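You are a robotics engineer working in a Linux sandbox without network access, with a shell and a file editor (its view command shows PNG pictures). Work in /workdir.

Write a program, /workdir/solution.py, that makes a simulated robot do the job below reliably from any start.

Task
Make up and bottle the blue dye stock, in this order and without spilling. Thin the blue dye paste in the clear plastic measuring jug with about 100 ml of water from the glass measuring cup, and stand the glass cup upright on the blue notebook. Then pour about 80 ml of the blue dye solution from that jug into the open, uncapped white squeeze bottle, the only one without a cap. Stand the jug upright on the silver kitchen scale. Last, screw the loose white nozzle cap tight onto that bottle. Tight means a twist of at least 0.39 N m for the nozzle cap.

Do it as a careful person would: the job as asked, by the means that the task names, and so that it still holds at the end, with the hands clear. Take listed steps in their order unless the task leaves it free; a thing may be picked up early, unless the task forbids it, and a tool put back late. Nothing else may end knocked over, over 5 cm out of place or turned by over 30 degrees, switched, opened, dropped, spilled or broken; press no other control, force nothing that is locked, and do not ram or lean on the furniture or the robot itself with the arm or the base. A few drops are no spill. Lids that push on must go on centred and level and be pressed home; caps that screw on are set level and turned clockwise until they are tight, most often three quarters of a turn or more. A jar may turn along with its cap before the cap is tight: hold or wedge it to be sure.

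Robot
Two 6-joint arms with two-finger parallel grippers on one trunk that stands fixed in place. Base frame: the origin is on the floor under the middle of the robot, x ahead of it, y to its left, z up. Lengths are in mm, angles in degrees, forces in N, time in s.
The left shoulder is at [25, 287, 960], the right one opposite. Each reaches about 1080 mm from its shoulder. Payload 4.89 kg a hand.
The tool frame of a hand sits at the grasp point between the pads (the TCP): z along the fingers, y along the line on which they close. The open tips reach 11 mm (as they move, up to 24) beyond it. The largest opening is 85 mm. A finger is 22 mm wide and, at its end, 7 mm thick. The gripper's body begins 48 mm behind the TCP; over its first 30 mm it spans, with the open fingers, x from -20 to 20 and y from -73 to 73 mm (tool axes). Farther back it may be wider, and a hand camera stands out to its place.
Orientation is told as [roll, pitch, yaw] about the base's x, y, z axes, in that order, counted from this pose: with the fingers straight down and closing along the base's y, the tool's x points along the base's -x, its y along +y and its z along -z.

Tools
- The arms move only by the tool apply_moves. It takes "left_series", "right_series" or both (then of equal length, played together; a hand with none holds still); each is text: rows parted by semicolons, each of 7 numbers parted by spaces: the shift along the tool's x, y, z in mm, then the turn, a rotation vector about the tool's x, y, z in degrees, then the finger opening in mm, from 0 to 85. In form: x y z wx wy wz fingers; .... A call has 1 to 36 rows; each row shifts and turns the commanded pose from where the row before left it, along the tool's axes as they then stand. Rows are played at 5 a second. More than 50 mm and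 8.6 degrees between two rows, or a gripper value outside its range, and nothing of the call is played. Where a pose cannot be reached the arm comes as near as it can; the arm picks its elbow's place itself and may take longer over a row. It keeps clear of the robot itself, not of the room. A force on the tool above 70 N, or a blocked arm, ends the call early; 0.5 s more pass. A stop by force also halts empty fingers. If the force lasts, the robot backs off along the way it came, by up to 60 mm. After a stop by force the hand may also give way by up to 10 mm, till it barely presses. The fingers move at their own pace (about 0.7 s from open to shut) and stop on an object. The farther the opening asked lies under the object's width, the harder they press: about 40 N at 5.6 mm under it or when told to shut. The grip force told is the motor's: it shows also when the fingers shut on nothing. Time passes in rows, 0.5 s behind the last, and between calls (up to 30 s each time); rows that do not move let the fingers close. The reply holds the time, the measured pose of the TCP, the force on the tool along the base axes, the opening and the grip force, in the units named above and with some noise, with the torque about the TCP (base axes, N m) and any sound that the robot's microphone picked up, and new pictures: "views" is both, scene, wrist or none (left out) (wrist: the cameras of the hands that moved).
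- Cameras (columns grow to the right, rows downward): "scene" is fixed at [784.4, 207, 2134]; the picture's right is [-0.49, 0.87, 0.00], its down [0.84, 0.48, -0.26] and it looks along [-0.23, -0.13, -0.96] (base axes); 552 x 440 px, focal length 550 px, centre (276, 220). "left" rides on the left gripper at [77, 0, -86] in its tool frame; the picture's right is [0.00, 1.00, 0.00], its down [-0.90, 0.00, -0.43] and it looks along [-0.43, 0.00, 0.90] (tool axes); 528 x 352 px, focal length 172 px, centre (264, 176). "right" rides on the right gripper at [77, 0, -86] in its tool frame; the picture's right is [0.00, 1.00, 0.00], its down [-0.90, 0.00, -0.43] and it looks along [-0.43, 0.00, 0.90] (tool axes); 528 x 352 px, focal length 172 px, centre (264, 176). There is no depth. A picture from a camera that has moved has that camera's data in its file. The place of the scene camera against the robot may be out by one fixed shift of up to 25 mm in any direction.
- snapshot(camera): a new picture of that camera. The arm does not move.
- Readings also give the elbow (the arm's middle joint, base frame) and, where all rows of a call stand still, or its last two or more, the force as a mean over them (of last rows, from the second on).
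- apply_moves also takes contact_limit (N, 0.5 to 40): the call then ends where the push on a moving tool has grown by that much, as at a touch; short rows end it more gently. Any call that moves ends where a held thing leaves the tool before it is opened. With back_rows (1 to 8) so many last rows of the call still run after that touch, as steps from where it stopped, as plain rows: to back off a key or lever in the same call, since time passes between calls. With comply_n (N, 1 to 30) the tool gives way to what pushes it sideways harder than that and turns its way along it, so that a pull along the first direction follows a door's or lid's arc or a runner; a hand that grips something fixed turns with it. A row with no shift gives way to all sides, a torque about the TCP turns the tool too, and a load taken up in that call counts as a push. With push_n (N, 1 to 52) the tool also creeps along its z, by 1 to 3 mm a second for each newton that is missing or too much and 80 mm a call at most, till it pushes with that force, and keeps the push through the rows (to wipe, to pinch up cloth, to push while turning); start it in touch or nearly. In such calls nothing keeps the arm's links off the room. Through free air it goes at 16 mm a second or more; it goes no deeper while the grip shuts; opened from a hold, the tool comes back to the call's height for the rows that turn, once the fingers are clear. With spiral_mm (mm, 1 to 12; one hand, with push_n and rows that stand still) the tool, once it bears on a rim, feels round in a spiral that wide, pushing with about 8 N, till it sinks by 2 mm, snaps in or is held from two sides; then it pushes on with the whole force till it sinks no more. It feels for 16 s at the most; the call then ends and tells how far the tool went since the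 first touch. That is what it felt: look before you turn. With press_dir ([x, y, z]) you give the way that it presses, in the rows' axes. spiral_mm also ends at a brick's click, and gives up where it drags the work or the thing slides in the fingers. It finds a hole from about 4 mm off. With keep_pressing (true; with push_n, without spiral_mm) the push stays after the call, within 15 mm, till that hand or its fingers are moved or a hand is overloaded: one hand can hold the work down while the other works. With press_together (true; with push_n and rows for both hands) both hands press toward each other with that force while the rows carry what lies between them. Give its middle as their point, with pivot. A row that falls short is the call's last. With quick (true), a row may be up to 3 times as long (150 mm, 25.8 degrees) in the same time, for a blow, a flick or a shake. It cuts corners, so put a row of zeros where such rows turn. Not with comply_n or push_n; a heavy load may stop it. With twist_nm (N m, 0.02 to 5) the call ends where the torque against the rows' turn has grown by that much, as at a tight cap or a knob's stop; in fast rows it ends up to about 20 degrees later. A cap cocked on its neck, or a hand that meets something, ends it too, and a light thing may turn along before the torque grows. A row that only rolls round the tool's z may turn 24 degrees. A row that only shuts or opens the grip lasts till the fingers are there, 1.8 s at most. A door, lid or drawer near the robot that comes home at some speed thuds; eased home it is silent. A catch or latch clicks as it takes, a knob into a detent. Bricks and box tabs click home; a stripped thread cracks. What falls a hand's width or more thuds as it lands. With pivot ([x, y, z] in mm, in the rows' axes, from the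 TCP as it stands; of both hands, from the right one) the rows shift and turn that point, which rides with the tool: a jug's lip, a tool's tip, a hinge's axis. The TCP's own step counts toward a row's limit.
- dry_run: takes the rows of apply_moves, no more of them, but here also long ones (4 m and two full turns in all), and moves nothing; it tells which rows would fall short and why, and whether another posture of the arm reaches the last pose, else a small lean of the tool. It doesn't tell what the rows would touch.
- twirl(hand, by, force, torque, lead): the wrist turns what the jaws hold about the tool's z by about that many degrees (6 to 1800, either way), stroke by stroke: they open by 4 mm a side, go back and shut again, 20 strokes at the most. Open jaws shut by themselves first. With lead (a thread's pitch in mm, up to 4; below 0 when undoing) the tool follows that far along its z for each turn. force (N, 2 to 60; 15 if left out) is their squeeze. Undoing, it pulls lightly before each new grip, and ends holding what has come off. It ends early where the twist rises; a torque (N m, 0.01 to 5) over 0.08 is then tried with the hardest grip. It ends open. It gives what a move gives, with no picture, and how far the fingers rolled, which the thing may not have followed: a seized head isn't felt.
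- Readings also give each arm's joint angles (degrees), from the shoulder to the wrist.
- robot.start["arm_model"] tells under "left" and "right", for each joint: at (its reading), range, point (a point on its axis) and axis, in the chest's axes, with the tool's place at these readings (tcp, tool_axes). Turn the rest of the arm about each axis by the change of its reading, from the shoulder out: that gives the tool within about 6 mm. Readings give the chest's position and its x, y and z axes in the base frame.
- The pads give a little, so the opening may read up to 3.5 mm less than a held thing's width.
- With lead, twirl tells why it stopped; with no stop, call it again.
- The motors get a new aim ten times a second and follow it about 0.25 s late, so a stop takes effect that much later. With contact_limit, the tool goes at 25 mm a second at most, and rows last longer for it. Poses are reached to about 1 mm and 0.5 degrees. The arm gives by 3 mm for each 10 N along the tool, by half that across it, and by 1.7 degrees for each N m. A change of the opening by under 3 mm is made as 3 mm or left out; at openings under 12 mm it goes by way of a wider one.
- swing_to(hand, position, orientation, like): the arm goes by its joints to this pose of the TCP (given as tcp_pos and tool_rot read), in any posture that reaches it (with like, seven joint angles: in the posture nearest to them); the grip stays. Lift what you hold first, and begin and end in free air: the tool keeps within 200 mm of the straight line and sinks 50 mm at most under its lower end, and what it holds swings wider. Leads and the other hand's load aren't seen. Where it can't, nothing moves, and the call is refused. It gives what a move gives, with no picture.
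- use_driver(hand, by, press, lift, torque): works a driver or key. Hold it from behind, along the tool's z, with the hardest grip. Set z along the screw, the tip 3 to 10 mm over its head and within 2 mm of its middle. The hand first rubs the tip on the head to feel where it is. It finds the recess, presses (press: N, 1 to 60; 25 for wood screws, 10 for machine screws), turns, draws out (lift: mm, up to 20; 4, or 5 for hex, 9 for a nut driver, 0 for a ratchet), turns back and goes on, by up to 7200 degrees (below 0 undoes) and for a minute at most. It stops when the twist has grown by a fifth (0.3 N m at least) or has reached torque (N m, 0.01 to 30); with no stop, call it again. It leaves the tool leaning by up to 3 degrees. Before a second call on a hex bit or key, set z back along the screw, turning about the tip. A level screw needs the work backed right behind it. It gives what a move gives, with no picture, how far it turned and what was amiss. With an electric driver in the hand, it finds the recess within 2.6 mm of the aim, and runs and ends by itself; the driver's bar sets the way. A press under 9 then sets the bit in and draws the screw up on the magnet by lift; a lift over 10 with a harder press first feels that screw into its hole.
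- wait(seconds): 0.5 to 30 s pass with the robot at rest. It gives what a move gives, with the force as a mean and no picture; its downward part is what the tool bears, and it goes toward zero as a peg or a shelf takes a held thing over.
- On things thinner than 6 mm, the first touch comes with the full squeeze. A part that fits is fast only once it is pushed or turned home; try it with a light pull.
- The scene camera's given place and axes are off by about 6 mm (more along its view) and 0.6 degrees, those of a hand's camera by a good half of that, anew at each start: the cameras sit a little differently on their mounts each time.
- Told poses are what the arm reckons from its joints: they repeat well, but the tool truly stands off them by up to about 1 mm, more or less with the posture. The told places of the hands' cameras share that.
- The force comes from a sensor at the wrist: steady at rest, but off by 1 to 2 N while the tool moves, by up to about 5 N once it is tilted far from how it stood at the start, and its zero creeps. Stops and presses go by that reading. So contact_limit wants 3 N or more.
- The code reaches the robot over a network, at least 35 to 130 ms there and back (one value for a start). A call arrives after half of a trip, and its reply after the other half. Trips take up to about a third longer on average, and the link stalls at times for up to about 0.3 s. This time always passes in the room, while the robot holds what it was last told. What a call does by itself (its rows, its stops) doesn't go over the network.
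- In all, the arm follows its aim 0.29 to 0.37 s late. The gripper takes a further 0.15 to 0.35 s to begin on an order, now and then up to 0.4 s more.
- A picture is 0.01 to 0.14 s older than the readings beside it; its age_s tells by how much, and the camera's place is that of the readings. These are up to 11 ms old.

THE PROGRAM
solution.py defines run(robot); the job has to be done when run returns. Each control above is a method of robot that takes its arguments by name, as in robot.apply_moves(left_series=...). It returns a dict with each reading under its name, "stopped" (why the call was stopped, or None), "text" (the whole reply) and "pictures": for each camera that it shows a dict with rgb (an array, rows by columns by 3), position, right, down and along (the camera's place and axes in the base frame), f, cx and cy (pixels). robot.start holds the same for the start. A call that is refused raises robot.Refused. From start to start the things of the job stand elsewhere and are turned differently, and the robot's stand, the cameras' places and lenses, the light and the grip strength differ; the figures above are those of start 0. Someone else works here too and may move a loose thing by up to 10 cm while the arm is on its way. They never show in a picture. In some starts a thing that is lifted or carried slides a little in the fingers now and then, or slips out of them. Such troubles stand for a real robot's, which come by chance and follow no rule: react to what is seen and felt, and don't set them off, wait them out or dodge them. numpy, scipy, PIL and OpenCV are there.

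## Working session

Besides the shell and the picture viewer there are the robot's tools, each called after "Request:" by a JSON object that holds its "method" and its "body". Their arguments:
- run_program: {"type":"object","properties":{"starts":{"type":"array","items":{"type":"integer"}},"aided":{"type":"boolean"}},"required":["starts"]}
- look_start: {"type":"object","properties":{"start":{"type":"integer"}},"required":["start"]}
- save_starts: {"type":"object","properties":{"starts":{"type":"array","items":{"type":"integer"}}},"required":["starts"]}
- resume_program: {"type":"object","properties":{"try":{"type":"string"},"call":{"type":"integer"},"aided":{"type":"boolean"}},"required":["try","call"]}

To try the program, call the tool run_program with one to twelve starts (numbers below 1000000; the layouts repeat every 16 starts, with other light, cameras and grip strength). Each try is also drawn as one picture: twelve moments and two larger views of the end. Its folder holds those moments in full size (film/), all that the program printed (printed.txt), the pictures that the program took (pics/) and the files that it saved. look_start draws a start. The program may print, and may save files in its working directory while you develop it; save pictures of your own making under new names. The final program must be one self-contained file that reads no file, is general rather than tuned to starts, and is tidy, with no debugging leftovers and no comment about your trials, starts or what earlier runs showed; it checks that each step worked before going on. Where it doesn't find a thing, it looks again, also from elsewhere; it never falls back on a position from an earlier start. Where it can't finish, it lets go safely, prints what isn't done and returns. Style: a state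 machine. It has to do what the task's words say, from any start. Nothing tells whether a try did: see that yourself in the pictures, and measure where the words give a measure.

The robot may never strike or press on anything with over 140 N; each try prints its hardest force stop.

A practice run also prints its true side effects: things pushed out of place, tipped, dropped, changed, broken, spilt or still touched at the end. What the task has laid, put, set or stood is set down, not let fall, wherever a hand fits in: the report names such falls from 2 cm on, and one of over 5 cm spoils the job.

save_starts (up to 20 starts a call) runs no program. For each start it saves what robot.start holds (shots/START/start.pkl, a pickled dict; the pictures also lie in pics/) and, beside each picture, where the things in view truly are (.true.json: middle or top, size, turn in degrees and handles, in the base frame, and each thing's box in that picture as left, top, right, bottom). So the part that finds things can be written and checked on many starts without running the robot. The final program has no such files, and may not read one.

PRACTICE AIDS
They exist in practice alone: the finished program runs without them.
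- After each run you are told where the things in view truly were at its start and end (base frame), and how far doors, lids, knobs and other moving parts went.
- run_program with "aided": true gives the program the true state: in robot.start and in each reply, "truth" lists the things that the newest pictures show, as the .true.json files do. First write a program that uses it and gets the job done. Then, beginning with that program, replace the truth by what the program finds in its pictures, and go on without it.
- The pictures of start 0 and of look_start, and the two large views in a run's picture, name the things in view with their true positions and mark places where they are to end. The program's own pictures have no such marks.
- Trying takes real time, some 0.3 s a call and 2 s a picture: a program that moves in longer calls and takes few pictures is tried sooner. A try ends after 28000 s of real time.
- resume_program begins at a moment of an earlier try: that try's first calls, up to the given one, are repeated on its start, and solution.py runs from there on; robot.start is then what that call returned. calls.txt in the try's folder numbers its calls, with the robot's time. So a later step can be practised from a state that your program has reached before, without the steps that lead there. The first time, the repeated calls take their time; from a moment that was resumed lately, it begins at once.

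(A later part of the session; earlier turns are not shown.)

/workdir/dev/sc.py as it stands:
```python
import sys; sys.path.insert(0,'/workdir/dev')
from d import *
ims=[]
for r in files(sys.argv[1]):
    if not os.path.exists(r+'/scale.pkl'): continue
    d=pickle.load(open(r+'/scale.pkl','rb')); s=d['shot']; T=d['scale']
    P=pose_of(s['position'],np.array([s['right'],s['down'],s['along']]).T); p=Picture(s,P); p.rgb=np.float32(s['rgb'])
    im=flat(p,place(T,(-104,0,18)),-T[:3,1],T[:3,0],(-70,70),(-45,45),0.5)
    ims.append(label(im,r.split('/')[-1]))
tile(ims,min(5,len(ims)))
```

View /workdir/dev/a.png

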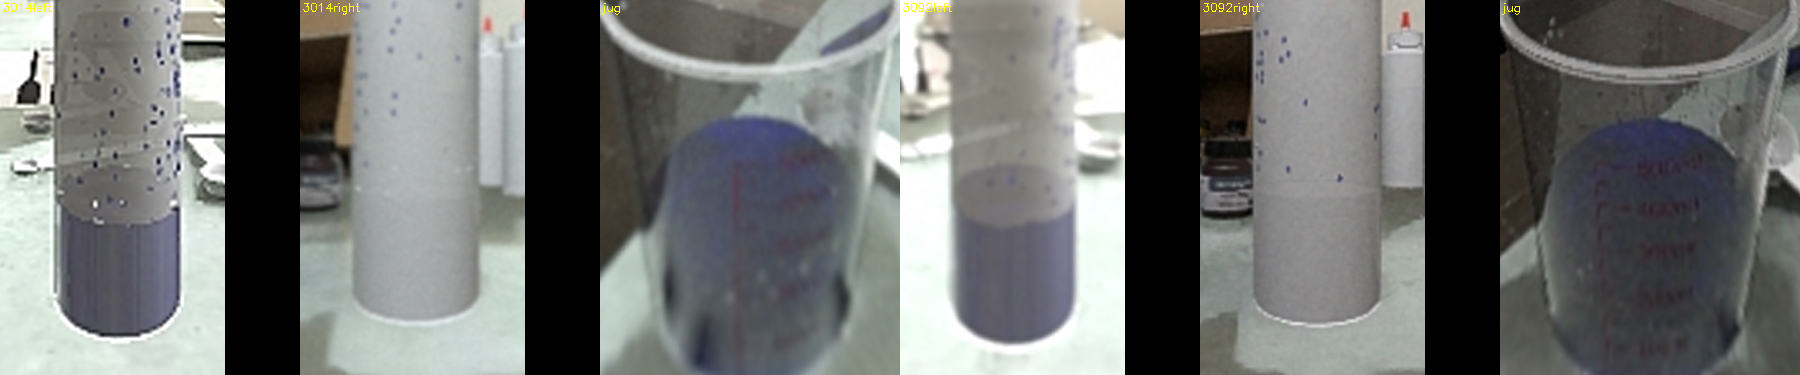

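Request:
{"method": "run_program", "body": {"starts": [3040,3020,3097,3061,3054,3053,3039,3044,3003,3087]}}

```text
start 3040: the program ran to its end; ended at 491 s after 232 calls; force stops 0; side effects: none; picture: runs/041_start3040/film.png
truly, at the start (base frame, mm): glass measuring cup middle [675.0, 285.0, 943.0], turned -177.0 degrees; plastic measuring jug middle [565.0, -61.0, 956.0], turned -149.0 degrees; notebook middle [606.0, 467.0, 906.0], turned 51.0 degrees; squeeze bottle middle [718.0, 93.0, 981.0], turned -86.0 degrees; kitchen scale pan top [648.0, -360.0, 918.0], turned -90.0 degrees; blue-handled spoon middle [562.0, 155.0, 906.0], turned 73.0 degrees; ringed tablespoon measure middle [598.0, -6.0, 905.0], turned 166.0 degrees
truly, at the end (base frame, mm): glass measuring cup middle [599.0, 465.0, 956.0], turned 15.0 degrees; plastic measuring jug middle [661.0, -367.0, 974.0], turned 149.0 degrees; notebook middle [606.0, 467.0, 906.0], turned 51.0 degrees; squeeze bottle middle [718.0, 93.0, 981.0], turned -86.0 degrees; kitchen scale pan top [648.0, -360.0, 918.0], turned -90.0 degrees; kitchen scale tare button middle [544.0, -415.0, 919.0], slid to -0.0 (shut 0.0, open 2.0); kitchen scale middle [630.0, -360.0, 909.0], turned -90.0 degrees; blue-handled spoon middle [562.0, 155.0, 906.0], turned 73.0 degrees
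truly, parts that move: upper box flap turns from -30 (shut) to 168 (open) degrees: 0 at the start, 0 to 0 on the way, 0 at the end; near side box flap turns from -178 (shut) to 20 (open) degrees: 0 at the start, 0 to 0 on the way, 0 at the end; kitchen scale tare button slides from 0 (shut) to 2 (open) mm: -0 at the start, -0 to -0 on the way, -0 at the end; dial turns from 0 (shut) to 355 (open) degrees: 0 at the start, 0 to 0 on the way, 0 at the end; spoon ring turns from -40 (shut) to 40 (open) degrees: -0 at the start, -0.1 to -0 on the way, -0.1 at the end; eighth-teaspoon measure turns from -70 (shut) to 70 (open) degrees: -0 at the start, -0 to -0 on the way, -0 at the end; far side box flap turns from -20 (shut) to 185 (open) degrees: -0 at the start, -0 to -0 on the way, -0 at the end; propping box flap turns from -200 (shut) to 0 (open) degrees: 0 at the start, 0 to 0 on the way, 0 at the end
done

start 3020: the program ran to its end; ended at 572 s after 258 calls; force stops 0; side effects: none; picture: runs/041_start3020/film.png
truly, at the start (base frame, mm): glass measuring cup middle [680.0, 304.0, 943.0], turned 172.0 degrees; plastic measuring jug middle [565.0, -61.0, 956.0], turned -149.0 degrees; notebook middle [630.0, 480.0, 906.0], turned -90.0 degrees; squeeze bottle middle [799.0, 54.0, 981.0], turned 24.0 degrees; kitchen scale pan top [648.0, -360.0, 918.0], turned -90.0 degrees; blue-handled spoon middle [562.0, 155.0, 906.0], turned 73.0 degrees
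truly, at the end (base frame, mm): glass measuring cup middle [633.0, 468.0, 956.0], turned 30.0 degrees; plastic measuring jug middle [658.0, -373.0, 974.0], turned 119.0 degrees; notebook middle [630.0, 480.0, 906.0], turned -90.0 degrees; squeeze bottle middle [797.0, 51.0, 981.0], turned 14.0 degrees; kitchen scale pan top [648.0, -360.0, 918.0], turned -90.0 degrees; kitchen scale tare button middle [544.0, -415.0, 919.0], slid to -0.0 (shut 0.0, open 2.0); kitchen scale middle [630.0, -360.0, 909.0], turned -90.0 degrees; blue-handled spoon middle [562.0, 155.0, 906.0], turned 73.0 degrees
truly, parts that move: upper box flap turns from -30 (shut) to 168 (open) degrees: 0 at the start, 0 to 0 on the way, 0 at the end; near side box flap turns from -178 (shut) to 20 (open) degrees: 0 at the start, 0 to 0 on the way, 0 at the end; kitchen scale tare button slides from 0 (shut) to 2 (open) mm: -0 at the start, -0 to -0 on the way, -0 at the end; dial turns from 0 (shut) to 355 (open) degrees: 0 at the start, 0 to 0 on the way, 0 at the end; spoon ring turns from -40 (shut) to 40 (open) degrees: -0 at the start, -0.1 to -0 on the way, -0.1 at the end; eighth-teaspoon measure turns from -70 (shut) to 70 (open) degrees: -0 at the start, -0 to -0 on the way, -0 at the end; propping box flap turns from -200 (shut) to 0 (open) degrees: 0 at the start, 0 to 0 on the way, 0 at the end
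done

start 3097: the program ran to its end; ended at 555 s after 254 calls; force stops 0; side effects: none; picture: runs/041_start3097/film.png
truly, at the start (base frame, mm): glass measuring cup middle [744.0, 262.0, 943.0], turned -50.0 degrees; plastic measuring jug middle [615.0, -111.0, 956.0], turned -149.0 degrees; notebook middle [621.0, 465.0, 906.0], turned 173.0 degrees; squeeze bottle middle [742.0, 96.0, 981.0], turned -158.0 degrees; kitchen scale pan top [698.0, -410.0, 918.0], turned -90.0 degrees
truly, at the end (base frame, mm): glass measuring cup middle [616.0, 453.0, 956.0], turned 75.0 degrees; plastic measuring jug middle [716.0, -417.0, 974.0], turned 151.0 degrees; notebook middle [621.0, 465.0, 906.0], turned 173.0 degrees; squeeze bottle middle [742.0, 95.0, 981.0], turned -169.0 degrees; kitchen scale pan top [698.0, -410.0, 918.0], turned -90.0 degrees; kitchen scale tare button middle [594.0, -465.0, 919.0], slid to -0.0 (shut 0.0, open 2.0); kitchen scale middle [680.0, -410.0, 909.0], turned -90.0 degrees
truly, parts that move: upper box flap turns from -30 (shut) to 168 (open) degrees: 0 at the start, 0 to 0 on the way, 0 at the end; kitchen scale tare button slides from 0 (shut) to 2 (open) mm: -0 at the start, -0 to -0 on the way, -0 at the end; eighth-teaspoon measure turns from -70 (shut) to 70 (open) degrees: -0 at the start, -0 to -0 on the way, -0 at the end; spoon ring turns from -40 (shut) to 40 (open) degrees: -0 at the start, -0.1 to -0 on the way, -0.1 at the end; near side box flap turns from -178 (shut) to 20 (open) degrees: 0 at the start, 0 to 0 on the way, 0 at the end; far side box flap turns from -20 (shut) to 185 (open) degrees: -0 at the start, -0 to -0 on the way, -0 at the end; propping box flap turns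 from -200 (shut) to 0 (open) degrees: 0 at the start, 0 to 0 on the way, 0 at the end; dial turns from 0 (shut) to 355 (open) degrees: 0 at the start, 0 to 0 on the way, 0 at the end
done

start 3061: the program ran to its end; ended at 513 s after 243 calls; force stops 0; side effects: none; picture: runs/041_start3061/film.png
truly, at the start (base frame, mm): glass measuring cup middle [646.0, 287.0, 943.0], turned 27.0 degrees; plastic measuring jug middle [565.0, -111.0, 956.0], turned -149.0 degrees; notebook middle [643.0, 477.0, 906.0], turned -88.0 degrees; squeeze bottle middle [727.0, 131.0, 981.0], turned 72.0 degrees; kitchen scale pan top [648.0, -410.0, 918.0], turned -90.0 degrees
truly, at the end (base frame, mm): glass measuring cup middle [638.0, 465.0, 956.0], turned 50.0 degrees; plastic measuring jug middle [653.0, -427.0, 974.0], turned 106.0 degrees; notebook middle [643.0, 477.0, 906.0], turned -88.0 degrees; squeeze bottle middle [727.0, 128.0, 981.0], turned 74.0 degrees; kitchen scale pan top [648.0, -410.0, 918.0], turned -90.0 degrees; kitchen scale tare button middle [544.0, -465.0, 919.0], slid to -0.0 (shut 0.0, open 2.0); kitchen scale middle [630.0, -410.0, 909.0], turned -90.0 degrees
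truly, parts that move: upper box flap turns from -30 (shut) to 168 (open) degrees: 0 at the start, 0 to 0 on the way, 0 at the end; far side box flap turns from -20 (shut) to 185 (open) degrees: -0 at the start, -0 to -0 on the way, -0 at the end; near side box flap turns from -178 (shut) to 20 (open) degrees: 0 at the start, 0 to 0 on the way, 0 at the end; kitchen scale tare button slides from 0 (shut) to 2 (open) mm: -0 at the start, -0 to -0 on the way, -0 at the end; spoon ring turns from -40 (shut) to 40 (open) degrees: -0 at the start, -0.1 to -0 on the way, -0.1 at the end; eighth-teaspoon measure turns from -70 (shut) to 70 (open) degrees: -0 at the start, -0 to -0 on the way, -0 at the end; propping box flap turns from -200 (shut) to 0 (open) degrees: 0 at the start, 0 to 0 on the way, 0 at the end; dial turns from 0 (shut) to 355 (open) degrees: 0 at the start, 0 to 0 on the way, 0 at the end
done

start 3054: the program ran to its end; ended at 587 s after 262 calls; force stops 0; side effects: none; picture: runs/041_start3054/film.png
truly, at the start (base frame, mm): glass measuring cup middle [650.0, 283.0, 943.0], turned 22.0 degrees; plastic measuring jug middle [565.0, -111.0, 956.0], turned -149.0 degrees; notebook middle [606.0, 464.0, 906.0], turned -68.0 degrees; squeeze bottle middle [728.0, 50.0, 981.0], turned 77.0 degrees; kitchen scale pan top [648.0, -410.0, 918.0], turned -90.0 degrees; ringed tablespoon measure middle [598.0, -56.0, 905.0], turned 166.0 degrees
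truly, at the end (base frame, mm): glass measuring cup middle [604.0, 447.0, 956.0], turned 73.0 degrees; plastic measuring jug middle [663.0, -417.0, 974.0], turned 150.0 degrees; notebook middle [606.0, 464.0, 906.0], turned -68.0 degrees; squeeze bottle middle [728.0, 49.0, 981.0], turned 75.0 degrees; kitchen scale pan top [648.0, -410.0, 918.0], turned -90.0 degrees; kitchen scale tare button middle [544.0, -465.0, 919.0], slid to -0.0 (shut 0.0, open 2.0); kitchen scale middle [630.0, -410.0, 909.0], turned -90.0 degrees
truly, parts that move: upper box flap turns from -30 (shut) to 168 (open) degrees: 0 at the start, 0 to 0 on the way, 0 at the end; near side box flap turns from -178 (shut) to 20 (open) degrees: 0 at the start, 0 to 0 on the way, 0 at the end; kitchen scale tare button slides from 0 (shut) to 2 (open) mm: -0 at the start, -0 to -0 on the way, -0 at the end; spoon ring turns from -40 (shut) to 40 (open) degrees: -0 at the start, -0.1 to -0 on the way, -0.1 at the end; eighth-teaspoon measure turns from -70 (shut) to 70 (open) degrees: -0 at the start, -0 to -0 on the way, -0 at the end; far side box flap turns from -20 (shut) to 185 (open) degrees: -0 at the start, -0 to -0 on the way, -0 at the end; propping box flap turns from -200 (shut) to 0 (open) degrees: 0 at the start, 0 to 0 on the way, 0 at the end; dial turns from 0 (shut) to 355 (open) degrees: 0 at the start, 0 to 0 on the way, 0 at the end
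pour: the cup slipped out of the left hand
done

start 3053: the program ran to its end; ended at 536 s after 259 calls; force stops 0; side effects: none; picture: runs/041_start3053/film.png
truly, at the start (base frame, mm): glass measuring cup middle [746.0, 286.0, 943.0], turned -2.0 degrees; plastic measuring jug middle [615.0, -111.0, 956.0], turned -149.0 degrees; notebook middle [703.0, 460.0, 906.0], turned -168.0 degrees; squeeze bottle middle [769.0, 96.0, 981.0], turned -114.0 degrees; kitchen scale pan top [698.0, -410.0, 918.0], turned -90.0 degrees
truly, at the end (base frame, mm): glass measuring cup middle [696.0, 448.0, 956.0], turned 58.0 degrees; plastic measuring jug middle [702.0, -423.0, 974.0], turned 105.0 degrees; notebook middle [703.0, 460.0, 906.0], turned -168.0 degrees; squeeze bottle middle [770.0, 94.0, 981.0], turned -110.0 degrees; kitchen scale pan top [698.0, -410.0, 918.0], turned -90.0 degrees; kitchen scale tare button middle [594.0, -465.0, 919.0], slid to -0.0 (shut 0.0, open 2.0); kitchen scale middle [680.0, -410.0, 909.0], turned -90.0 degrees
truly, parts that move: upper box flap turns from -30 (shut) to 168 (open) degrees: 0 at the start, 0 to 0 on the way, 0 at the end; kitchen scale tare button slides from 0 (shut) to 2 (open) mm: -0 at the start, -0 to -0 on the way, -0 at the end; spoon ring turns from -40 (shut) to 40 (open) degrees: -0 at the start, -0.1 to -0 on the way, -0.1 at the end; eighth-teaspoon measure turns from -70 (shut) to 70 (open) degrees: -0 at the start, -0 to -0 on the way, -0 at the end; near side box flap turns from -178 (shut) to 20 (open) degrees: 0 at the start, 0 to 0 on the way, 0 at the end; far side box flap turns from -20 (shut) to 185 (open) degrees: -0 at the start, -0 to -0 on the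 way, -0 at the end; dial turns from 0 (shut) to 355 (open) degrees: 0 at the start, 0 to 0 on the way, 0 at the end
done

start 3039: the program ran to its end; ended at 538 s after 250 calls; force stops 0; side effects: none; picture: runs/041_start3039/film.png
truly, at the start (base frame, mm): glass measuring cup middle [726.0, 159.0, 943.0], turned 96.0 degrees; plastic measuring jug middle [615.0, -111.0, 956.0], turned -149.0 degrees; notebook middle [680.0, 430.0, 906.0], turned -90.0 degrees; squeeze bottle middle [759.0, 16.0, 981.0], turned -13.0 degrees; kitchen scale pan top [698.0, -410.0, 918.0], turned -90.0 degrees
truly, at the end (base frame, mm): glass measuring cup middle [679.0, 415.0, 956.0], turned 75.0 degrees; plastic measuring jug middle [711.0, -418.0, 974.0], turned 150.0 degrees; notebook middle [680.0, 430.0, 906.0], turned -90.0 degrees; squeeze bottle middle [759.0, 15.0, 981.0], turned -14.0 degrees; kitchen scale pan top [698.0, -410.0, 918.0], turned -90.0 degrees; kitchen scale tare button middle [594.0, -465.0, 919.0], slid to -0.0 (shut 0.0, open 2.0); kitchen scale middle [680.0, -410.0, 909.0], turned -90.0 degrees
truly, parts that move: upper box flap turns from -30 (shut) to 168 (open) degrees: 0 at the start, 0 to 0 on the way, 0 at the end; kitchen scale tare button slides from 0 (shut) to 2 (open) mm: -0 at the start, -0 to -0 on the way, -0 at the end; eighth-teaspoon measure turns from -70 (shut) to 70 (open) degrees: -0 at the start, -0 to -0 on the way, -0 at the end; spoon ring turns from -40 (shut) to 40 (open) degrees: -0 at the start, -0.1 to -0 on the way, -0.1 at the end; propping box flap turns from -200 (shut) to 0 (open) degrees: 0 at the start, 0 to 0 on the way, 0 at the end; near side box flap turns from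 -178 (shut) to 20 (open) degrees: 0 at the start, 0 to 0 on the way, 0 at the end; far side box flap turns from -20 (shut) to 185 (open) degrees: -0 at the start, -0 to -0 on the way, -0 at the end; dial turns from 0 (shut) to 355 (open) degrees: 0 at the start, 0 to 0 on the way, 0 at the end
done

start 3044: the program ran to its end; ended at 554 s after 249 calls; force stops 0; side effects: none; picture: runs/041_start3044/film.png
truly, at the start (base frame, mm): glass measuring cup middle [698.0, 277.0, 943.0], turned 104.0 degrees; plastic measuring jug middle [615.0, -111.0, 956.0], turned -149.0 degrees; notebook middle [680.0, 430.0, 906.0], turned -90.0 degrees; squeeze bottle middle [749.0, 115.0, 981.0], turned -25.0 degrees; kitchen scale pan top [698.0, -410.0, 918.0], turned -90.0 degrees; blue-handled spoon middle [612.0, 105.0, 906.0], turned 73.0 degrees; ringed tablespoon measure middle [648.0, -56.0, 905.0], turned 166.0 degrees
truly, at the end (base frame, mm): glass measuring cup middle [678.0, 417.0, 956.0], turned 74.0 degrees; plastic measuring jug middle [706.0, -425.0, 974.0], turned 104.0 degrees; notebook middle [680.0, 430.0, 906.0], turned -90.0 degrees; squeeze bottle middle [749.0, 115.0, 981.0], turned -25.0 degrees; kitchen scale pan top [698.0, -410.0, 918.0], turned -90.0 degrees; kitchen scale tare button middle [594.0, -465.0, 919.0], slid to -0.0 (shut 0.0, open 2.0); kitchen scale middle [680.0, -410.0, 909.0], turned -90.0 degrees
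truly, parts that move: upper box flap turns from -30 (shut) to 168 (open) degrees: 0 at the start, 0 to 0 on the way, 0 at the end; kitchen scale tare button slides from 0 (shut) to 2 (open) mm: -0 at the start, -0 to -0 on the way, -0 at the end; eighth-teaspoon measure turns from -70 (shut) to 70 (open) degrees: -0 at the start, -0 to -0 on the way, -0 at the end; spoon ring turns from -40 (shut) to 40 (open) degrees: -0 at the start, -0.1 to -0 on the way, -0.1 at the end; near side box flap turns from -178 (shut) to 20 (open) degrees: 0 at the start, 0 to 0 on the way, 0 at the end; propping box flap turns from -200 (shut) to 0 (open) degrees: 0 at the start, 0 to 0 on the way, 0 at the end; far side box flap turns from -20 (shut) to 185 (open) degrees: -0 at the start, -0 to -0 on the way, -0 at the end; dial turns from 0 (shut) to 355 (open) degrees: 0 at the start, 0 to 0 on the way, 0 at the end
done

start 3003: the program ran to its end; ended at 532 s after 244 calls; force stops 0; side effects: none; picture: runs/041_start3003/film.png
truly, at the start (base frame, mm): glass measuring cup middle [735.0, 181.0, 943.0], turned -71.0 degrees; plastic measuring jug middle [615.0, -111.0, 956.0], turned -149.0 degrees; notebook middle [637.0, 492.0, 906.0], turned 179.0 degrees; squeeze bottle middle [762.0, 67.0, 981.0], turned -15.0 degrees; kitchen scale pan top [698.0, -410.0, 918.0], turned -90.0 degrees
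truly, at the end (base frame, mm): glass measuring cup middle [630.0, 477.0, 956.0], turned 48.0 degrees; plastic measuring jug middle [715.0, -416.0, 974.0], turned 150.0 degrees; notebook middle [637.0, 492.0, 906.0], turned 179.0 degrees; squeeze bottle middle [762.0, 66.0, 981.0], turned -15.0 degrees; kitchen scale pan top [698.0, -410.0, 918.0], turned -90.0 degrees; kitchen scale tare button middle [594.0, -465.0, 919.0], slid to -0.0 (shut 0.0, open 2.0); kitchen scale middle [680.0, -410.0, 909.0], turned -90.0 degrees
truly, parts that move: upper box flap turns from -30 (shut) to 168 (open) degrees: 0 at the start, 0 to 0 on the way, 0 at the end; kitchen scale tare button slides from 0 (shut) to 2 (open) mm: -0 at the start, -0 to -0 on the way, -0 at the end; eighth-teaspoon measure turns from -70 (shut) to 70 (open) degrees: -0 at the start, -0 to -0 on the way, -0 at the end; spoon ring turns from -40 (shut) to 40 (open) degrees: -0 at the start, -0.1 to -0 on the way, -0.1 at the end; near side box flap turns from -178 (shut) to 20 (open) degrees: 0 at the start, 0 to 0 on the way, 0 at the end; far side box flap turns from -20 (shut) to 185 (open) degrees: -0 at the start, -0 to -0 on the way, -0 at the end; dial turns from 0 (shut) to 355 (open) degrees: 0 at the start, 0 to 0 on the way, 0 at the end
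done

start 3087: the program ran to its end; ended at 577 s after 269 calls; force stops 0; side effects: none; picture: runs/041_start3087/film.png
truly, at the start (base frame, mm): glass measuring cup middle [726.0, 159.0, 943.0], turned 96.0 degrees; plastic measuring jug middle [615.0, -111.0, 956.0], turned -149.0 degrees; notebook middle [680.0, 430.0, 906.0], turned -90.0 degrees; squeeze bottle middle [759.0, 16.0, 981.0], turned -13.0 degrees; kitchen scale pan top [698.0, -410.0, 918.0], turned -90.0 degrees
truly, at the end (base frame, mm): glass measuring cup middle [677.0, 415.0, 956.0], turned 76.0 degrees; plastic measuring jug middle [715.0, -413.0, 974.0], turned 165.0 degrees; notebook middle [680.0, 430.0, 906.0], turned -90.0 degrees; squeeze bottle middle [759.0, 15.0, 981.0], turned -15.0 degrees; kitchen scale pan top [698.0, -410.0, 918.0], turned -90.0 degrees; kitchen scale tare button middle [594.0, -465.0, 919.0], slid to -0.0 (shut 0.0, open 2.0); kitchen scale middle [680.0, -410.0, 909.0], turned -90.0 degrees
truly, parts that move: upper box flap turns from -30 (shut) to 168 (open) degrees: 0 at the start, 0 to 0 on the way, 0 at the end; kitchen scale tare button slides from 0 (shut) to 2 (open) mm: -0 at the start, -0 to -0 on the way, -0 at the end; spoon ring turns from -40 (shut) to 40 (open) degrees: -0 at the start, -0.1 to -0 on the way, -0.1 at the end; eighth-teaspoon measure turns from -70 (shut) to 70 (open) degrees: -0 at the start, -0 to -0 on the way, -0 at the end; far side box flap turns from -20 (shut) to 185 (open) degrees: -0 at the start, -0 to -0 on the way, -0 at the end; near side box flap turns from -178 (shut) to 20 (open) degrees: 0 at the start, 0 to 0 on the way, 0 at the end; propping box flap turns from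 -200 (shut) to 0 (open) degrees: 0 at the start, 0 to 0 on the way, 0 at the end; dial turns from 0 (shut) to 355 (open) degrees: 0 at the start, 0 to 0 on the way, 0 at the end
fetch: the cap is not found
done
```

```bash
cd /workdir && export OMP_NUM_THREADS=1 OPENBLAS_NUM_THREADS=1 && python3 dev/sc.py '041*' ; cat build.sh; ls runs | tail -30
```

```text
#!/bin/sh
# usage: build.sh [overlay...]
cd /workdir; f="src/a_core.py src/b_vision.py src/c_task.py"
for o in "$@"; do f="$f dev/$o.py"; done
cat $f > solution.py; python3 -m py_compile solution.py && wc -l solution.py; rm -rf __pycache__
033_start2001
033_start2002
033_start2003
033_start2004
033_start2005
033_start2006
033_start2007
033_start2008
033_start2009
033_start2010
033_start2011
039_start2000
039_start3014
039_start3092
040_start2000
040_start3014
040_start3038
040_start3056
040_start3088
040_start3092
041_start3003
041_start3020
041_start3039
041_start3040
041_start3044
041_start3053
041_start3054
041_start3061
041_start3087
041_start3097
```

```bash
cd /workdir && python3 dev/lg.py '041_start3054' | head -80; python3 dev/lg.py '041_start3087' | head -80
```

```text
##### 041_start3054
 gauge 10 cup 0.55 [ 0.4 -0.9 -0.5 0.2 1.3 0.4]
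 call 34 pour/travel/follow/play (left hand): the held thing left the tool; the commanded pose is now the measured one [] [] [ 623.8 212.5 1042. ] [ 615.8 -234.1 977.3]
PRINT pour: the cup slipped out of the left hand
 base 29.8
 gauge 26 cup 0.49 [ 1.5 -0.7 -1.1 -0.1 2.1 0.9]
     28.3:-1(0) 36.3:0 42.5:7(7) 47.9:30(30)
 gauge 34 cup 0.36 [ 0. 0. 0. -0. -0. -0.]
     52.5:55(54)
 gauge 36 cup 0.46 [ 0. 0.9 0.2 0.2 -0.6 1.4]
     56.9:72(74) 60.5:84(88) 62.3:91(93) 63.5:91(94) 64.4:97(98)
 gauge 46 cup 0.39 [ 0. 0. 0. 0. -0. -0.]
 gauge 50 cup 0.46 [-0.3 -0.3 2.3 -0.2 0.9 -0.6]
 base 0.0
     56.0:0
 gauge 65 jug 0.73 [-2.4 -0.3 -3.5 -0.3 0.8 0.2]
     59.2:0 61.3:15(15) 63.7:34(35) 66.3:52(55) 68.7:72(72) 69.5:77
 see 79 stand/scout/confirm scale 0.45 0.18 err stale
 gauge 86 cap 0.59 [ 2.1 -0. -0.6 0.3 0.5 -0.2]
 plan left [ 690.1 -15.5 1105. ] 3 cpu 2.4
 gauge 88 cap 0.52 [-0. -0. 0. 0. -0. 0.]
 gauge 91 cap 0.42 [ 0.8 -0. 1.4 -0.5 -0. 0.1]
 gauge 92 cap 0.60 [ 0. 0. 0. 0. -0. -0.]
 gauge 93 cap 0.56 [ 0. 0. 0. 0. -0. -0.]
 gauge 94 cap 0.54 [ 0. 0. 0. 0. -0. -0.]
 call 237 seat_cap (left hand):  [] [] [ 723.5 45.2 1078.9] [727.2 49.5 969.5]
 gauge 95 cap 0.57 [ 0. 0. 0. 0. -0. -0.]
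  twirl 140.0 2  twirl 140.0 2  twirl 140.0 2 call 255 tighten_cap/twist_cap the twist at the wrist rose to the torque asked for [] [] [ 728.3 49.8 1075.6] [727.4 49.7 969.4]
  twirl 18.0 2PRINT done
end cpu 95.4 calls 262 pics 95
##### 041_start3087
 base 27.3
 gauge 18 cup 0.52 [ 1.9 0.2 -3.5 -0.4 0.8 -0.4]
     29.4:0
 gauge 20 cup 0.48 [0.5 0.5 1.3 0.7 0.7 0.1]
     37.4:-1(0) 43.5:11(11) 48.7:32(33) 53.3:44(51)
 gauge 28 cup 0.48 [-1. -1.4 1.5 -0.1 0.6 0.1]
     57.7:65(67) 62.3:85(87) 64.4:93(95) 65.3:93(96) 66.1:98(99)
 gauge 38 cup 0.50 [-1.4 0.3 0.6 -0.3 -0.4 -0.5]
 plan left [ 841. 425.8 1057.5] 3 cpu 2.1
 gauge 41 cup 0.53 [ 1.1 0.9 0.8 -0.7 0.4 -0. ]
 base 0.0
     56.0:0 59.1:0 61.3:24(23) 63.6:41(42) 66.2:58(61) 68.0:71(72) 68.8:78(78)
 see 71 stand/scout/confirm scale 0.36 0.23 err stale
 gauge 73 jug 0.62 [ 1.7 0.4 -3.2 -0.3 4. -0.7]
 see 76 fetch/inspect cap NONE 0.20 0.20 err stale
 see 80 fetch/inspect/look_around cap NONE 0.16 0.15 err stale
PRINT fetch: the cap is not found
 gauge 89 cap 0.58 [-0. -0. 0. -0. 0. 0.]
 gauge 91 cap 0.64 [-0. -0. 0. -0. 0. 0.]
 gauge 94 cap 0.66 [-0. -0. 0. -0. 0. 0.]
 gauge 95 cap 0.66 [-0. -0. 0. -0. 0. 0.]
 gauge 96 cap 0.67 [-0. -0. 0. -0. 0. 0.]
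 gauge 97 cap 0.66 [-0. -0. 0. -0. 0. 0.]
 call 242 seat_cap (left hand):  [] [] [ 757.1 17.4 1080.9] [758.8 13.8 970.9]
 gauge 98 cap 0.69 [-0. -0. 0. -0. 0. 0.]
  twirl 140.0 2  twirl 140.0 2  twirl 140.0 2 call 262 tighten_cap/twist_cap the twist at the wrist rose to the torque asked for [] [] [ 758.5 14.6 1075.9] [758.8 13.8 970.9]
  twirl 17.0 2PRINT done
end cpu 96.0 calls 269 pics 98
```

View /workdir/dev/a.png

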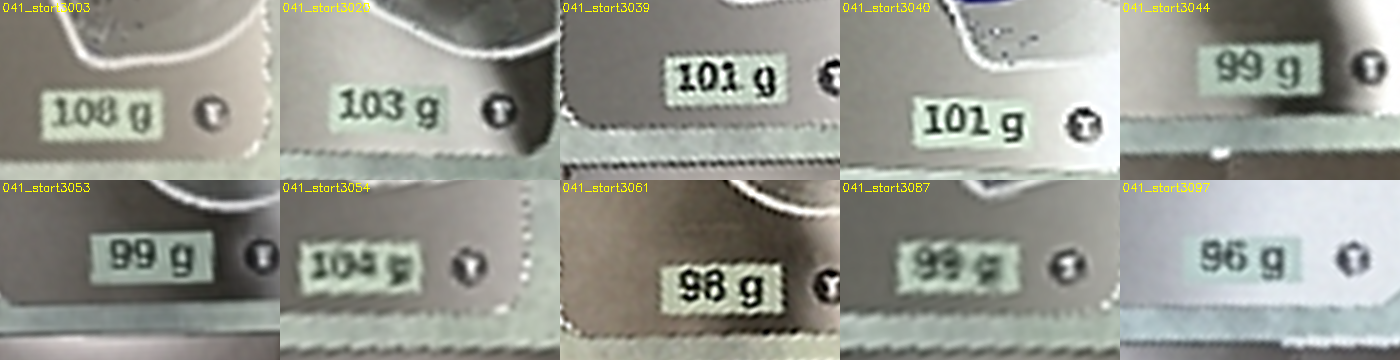

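```bash
cd /workdir && ./build.sh && awk 'length>120' solution.py | wc -l && grep -nE "open\(|pickle|truth|print\(|start[ _]?[0-9]|trial|debug" solution.py; python3 -m pyflakes solution.py 2>&1 | head; cp -r src src_041; cp solution.py solution_final_candidate.py
```

```text
1621 solution.py
0
1222:                print(f"{state.__name__}: {trouble}")
1495:            print(f"{pour.poured:.0f} ml went into the {pour.target} instead of {pour.volume:.0f} ml")
1592:        print("done")
1616:            print(f"withdrawing: {trouble}")
1617:        print("not done:", "; ".join(step.words for step in self.steps) or "clearing the hands")
python3.13: No module named pyflakes
```

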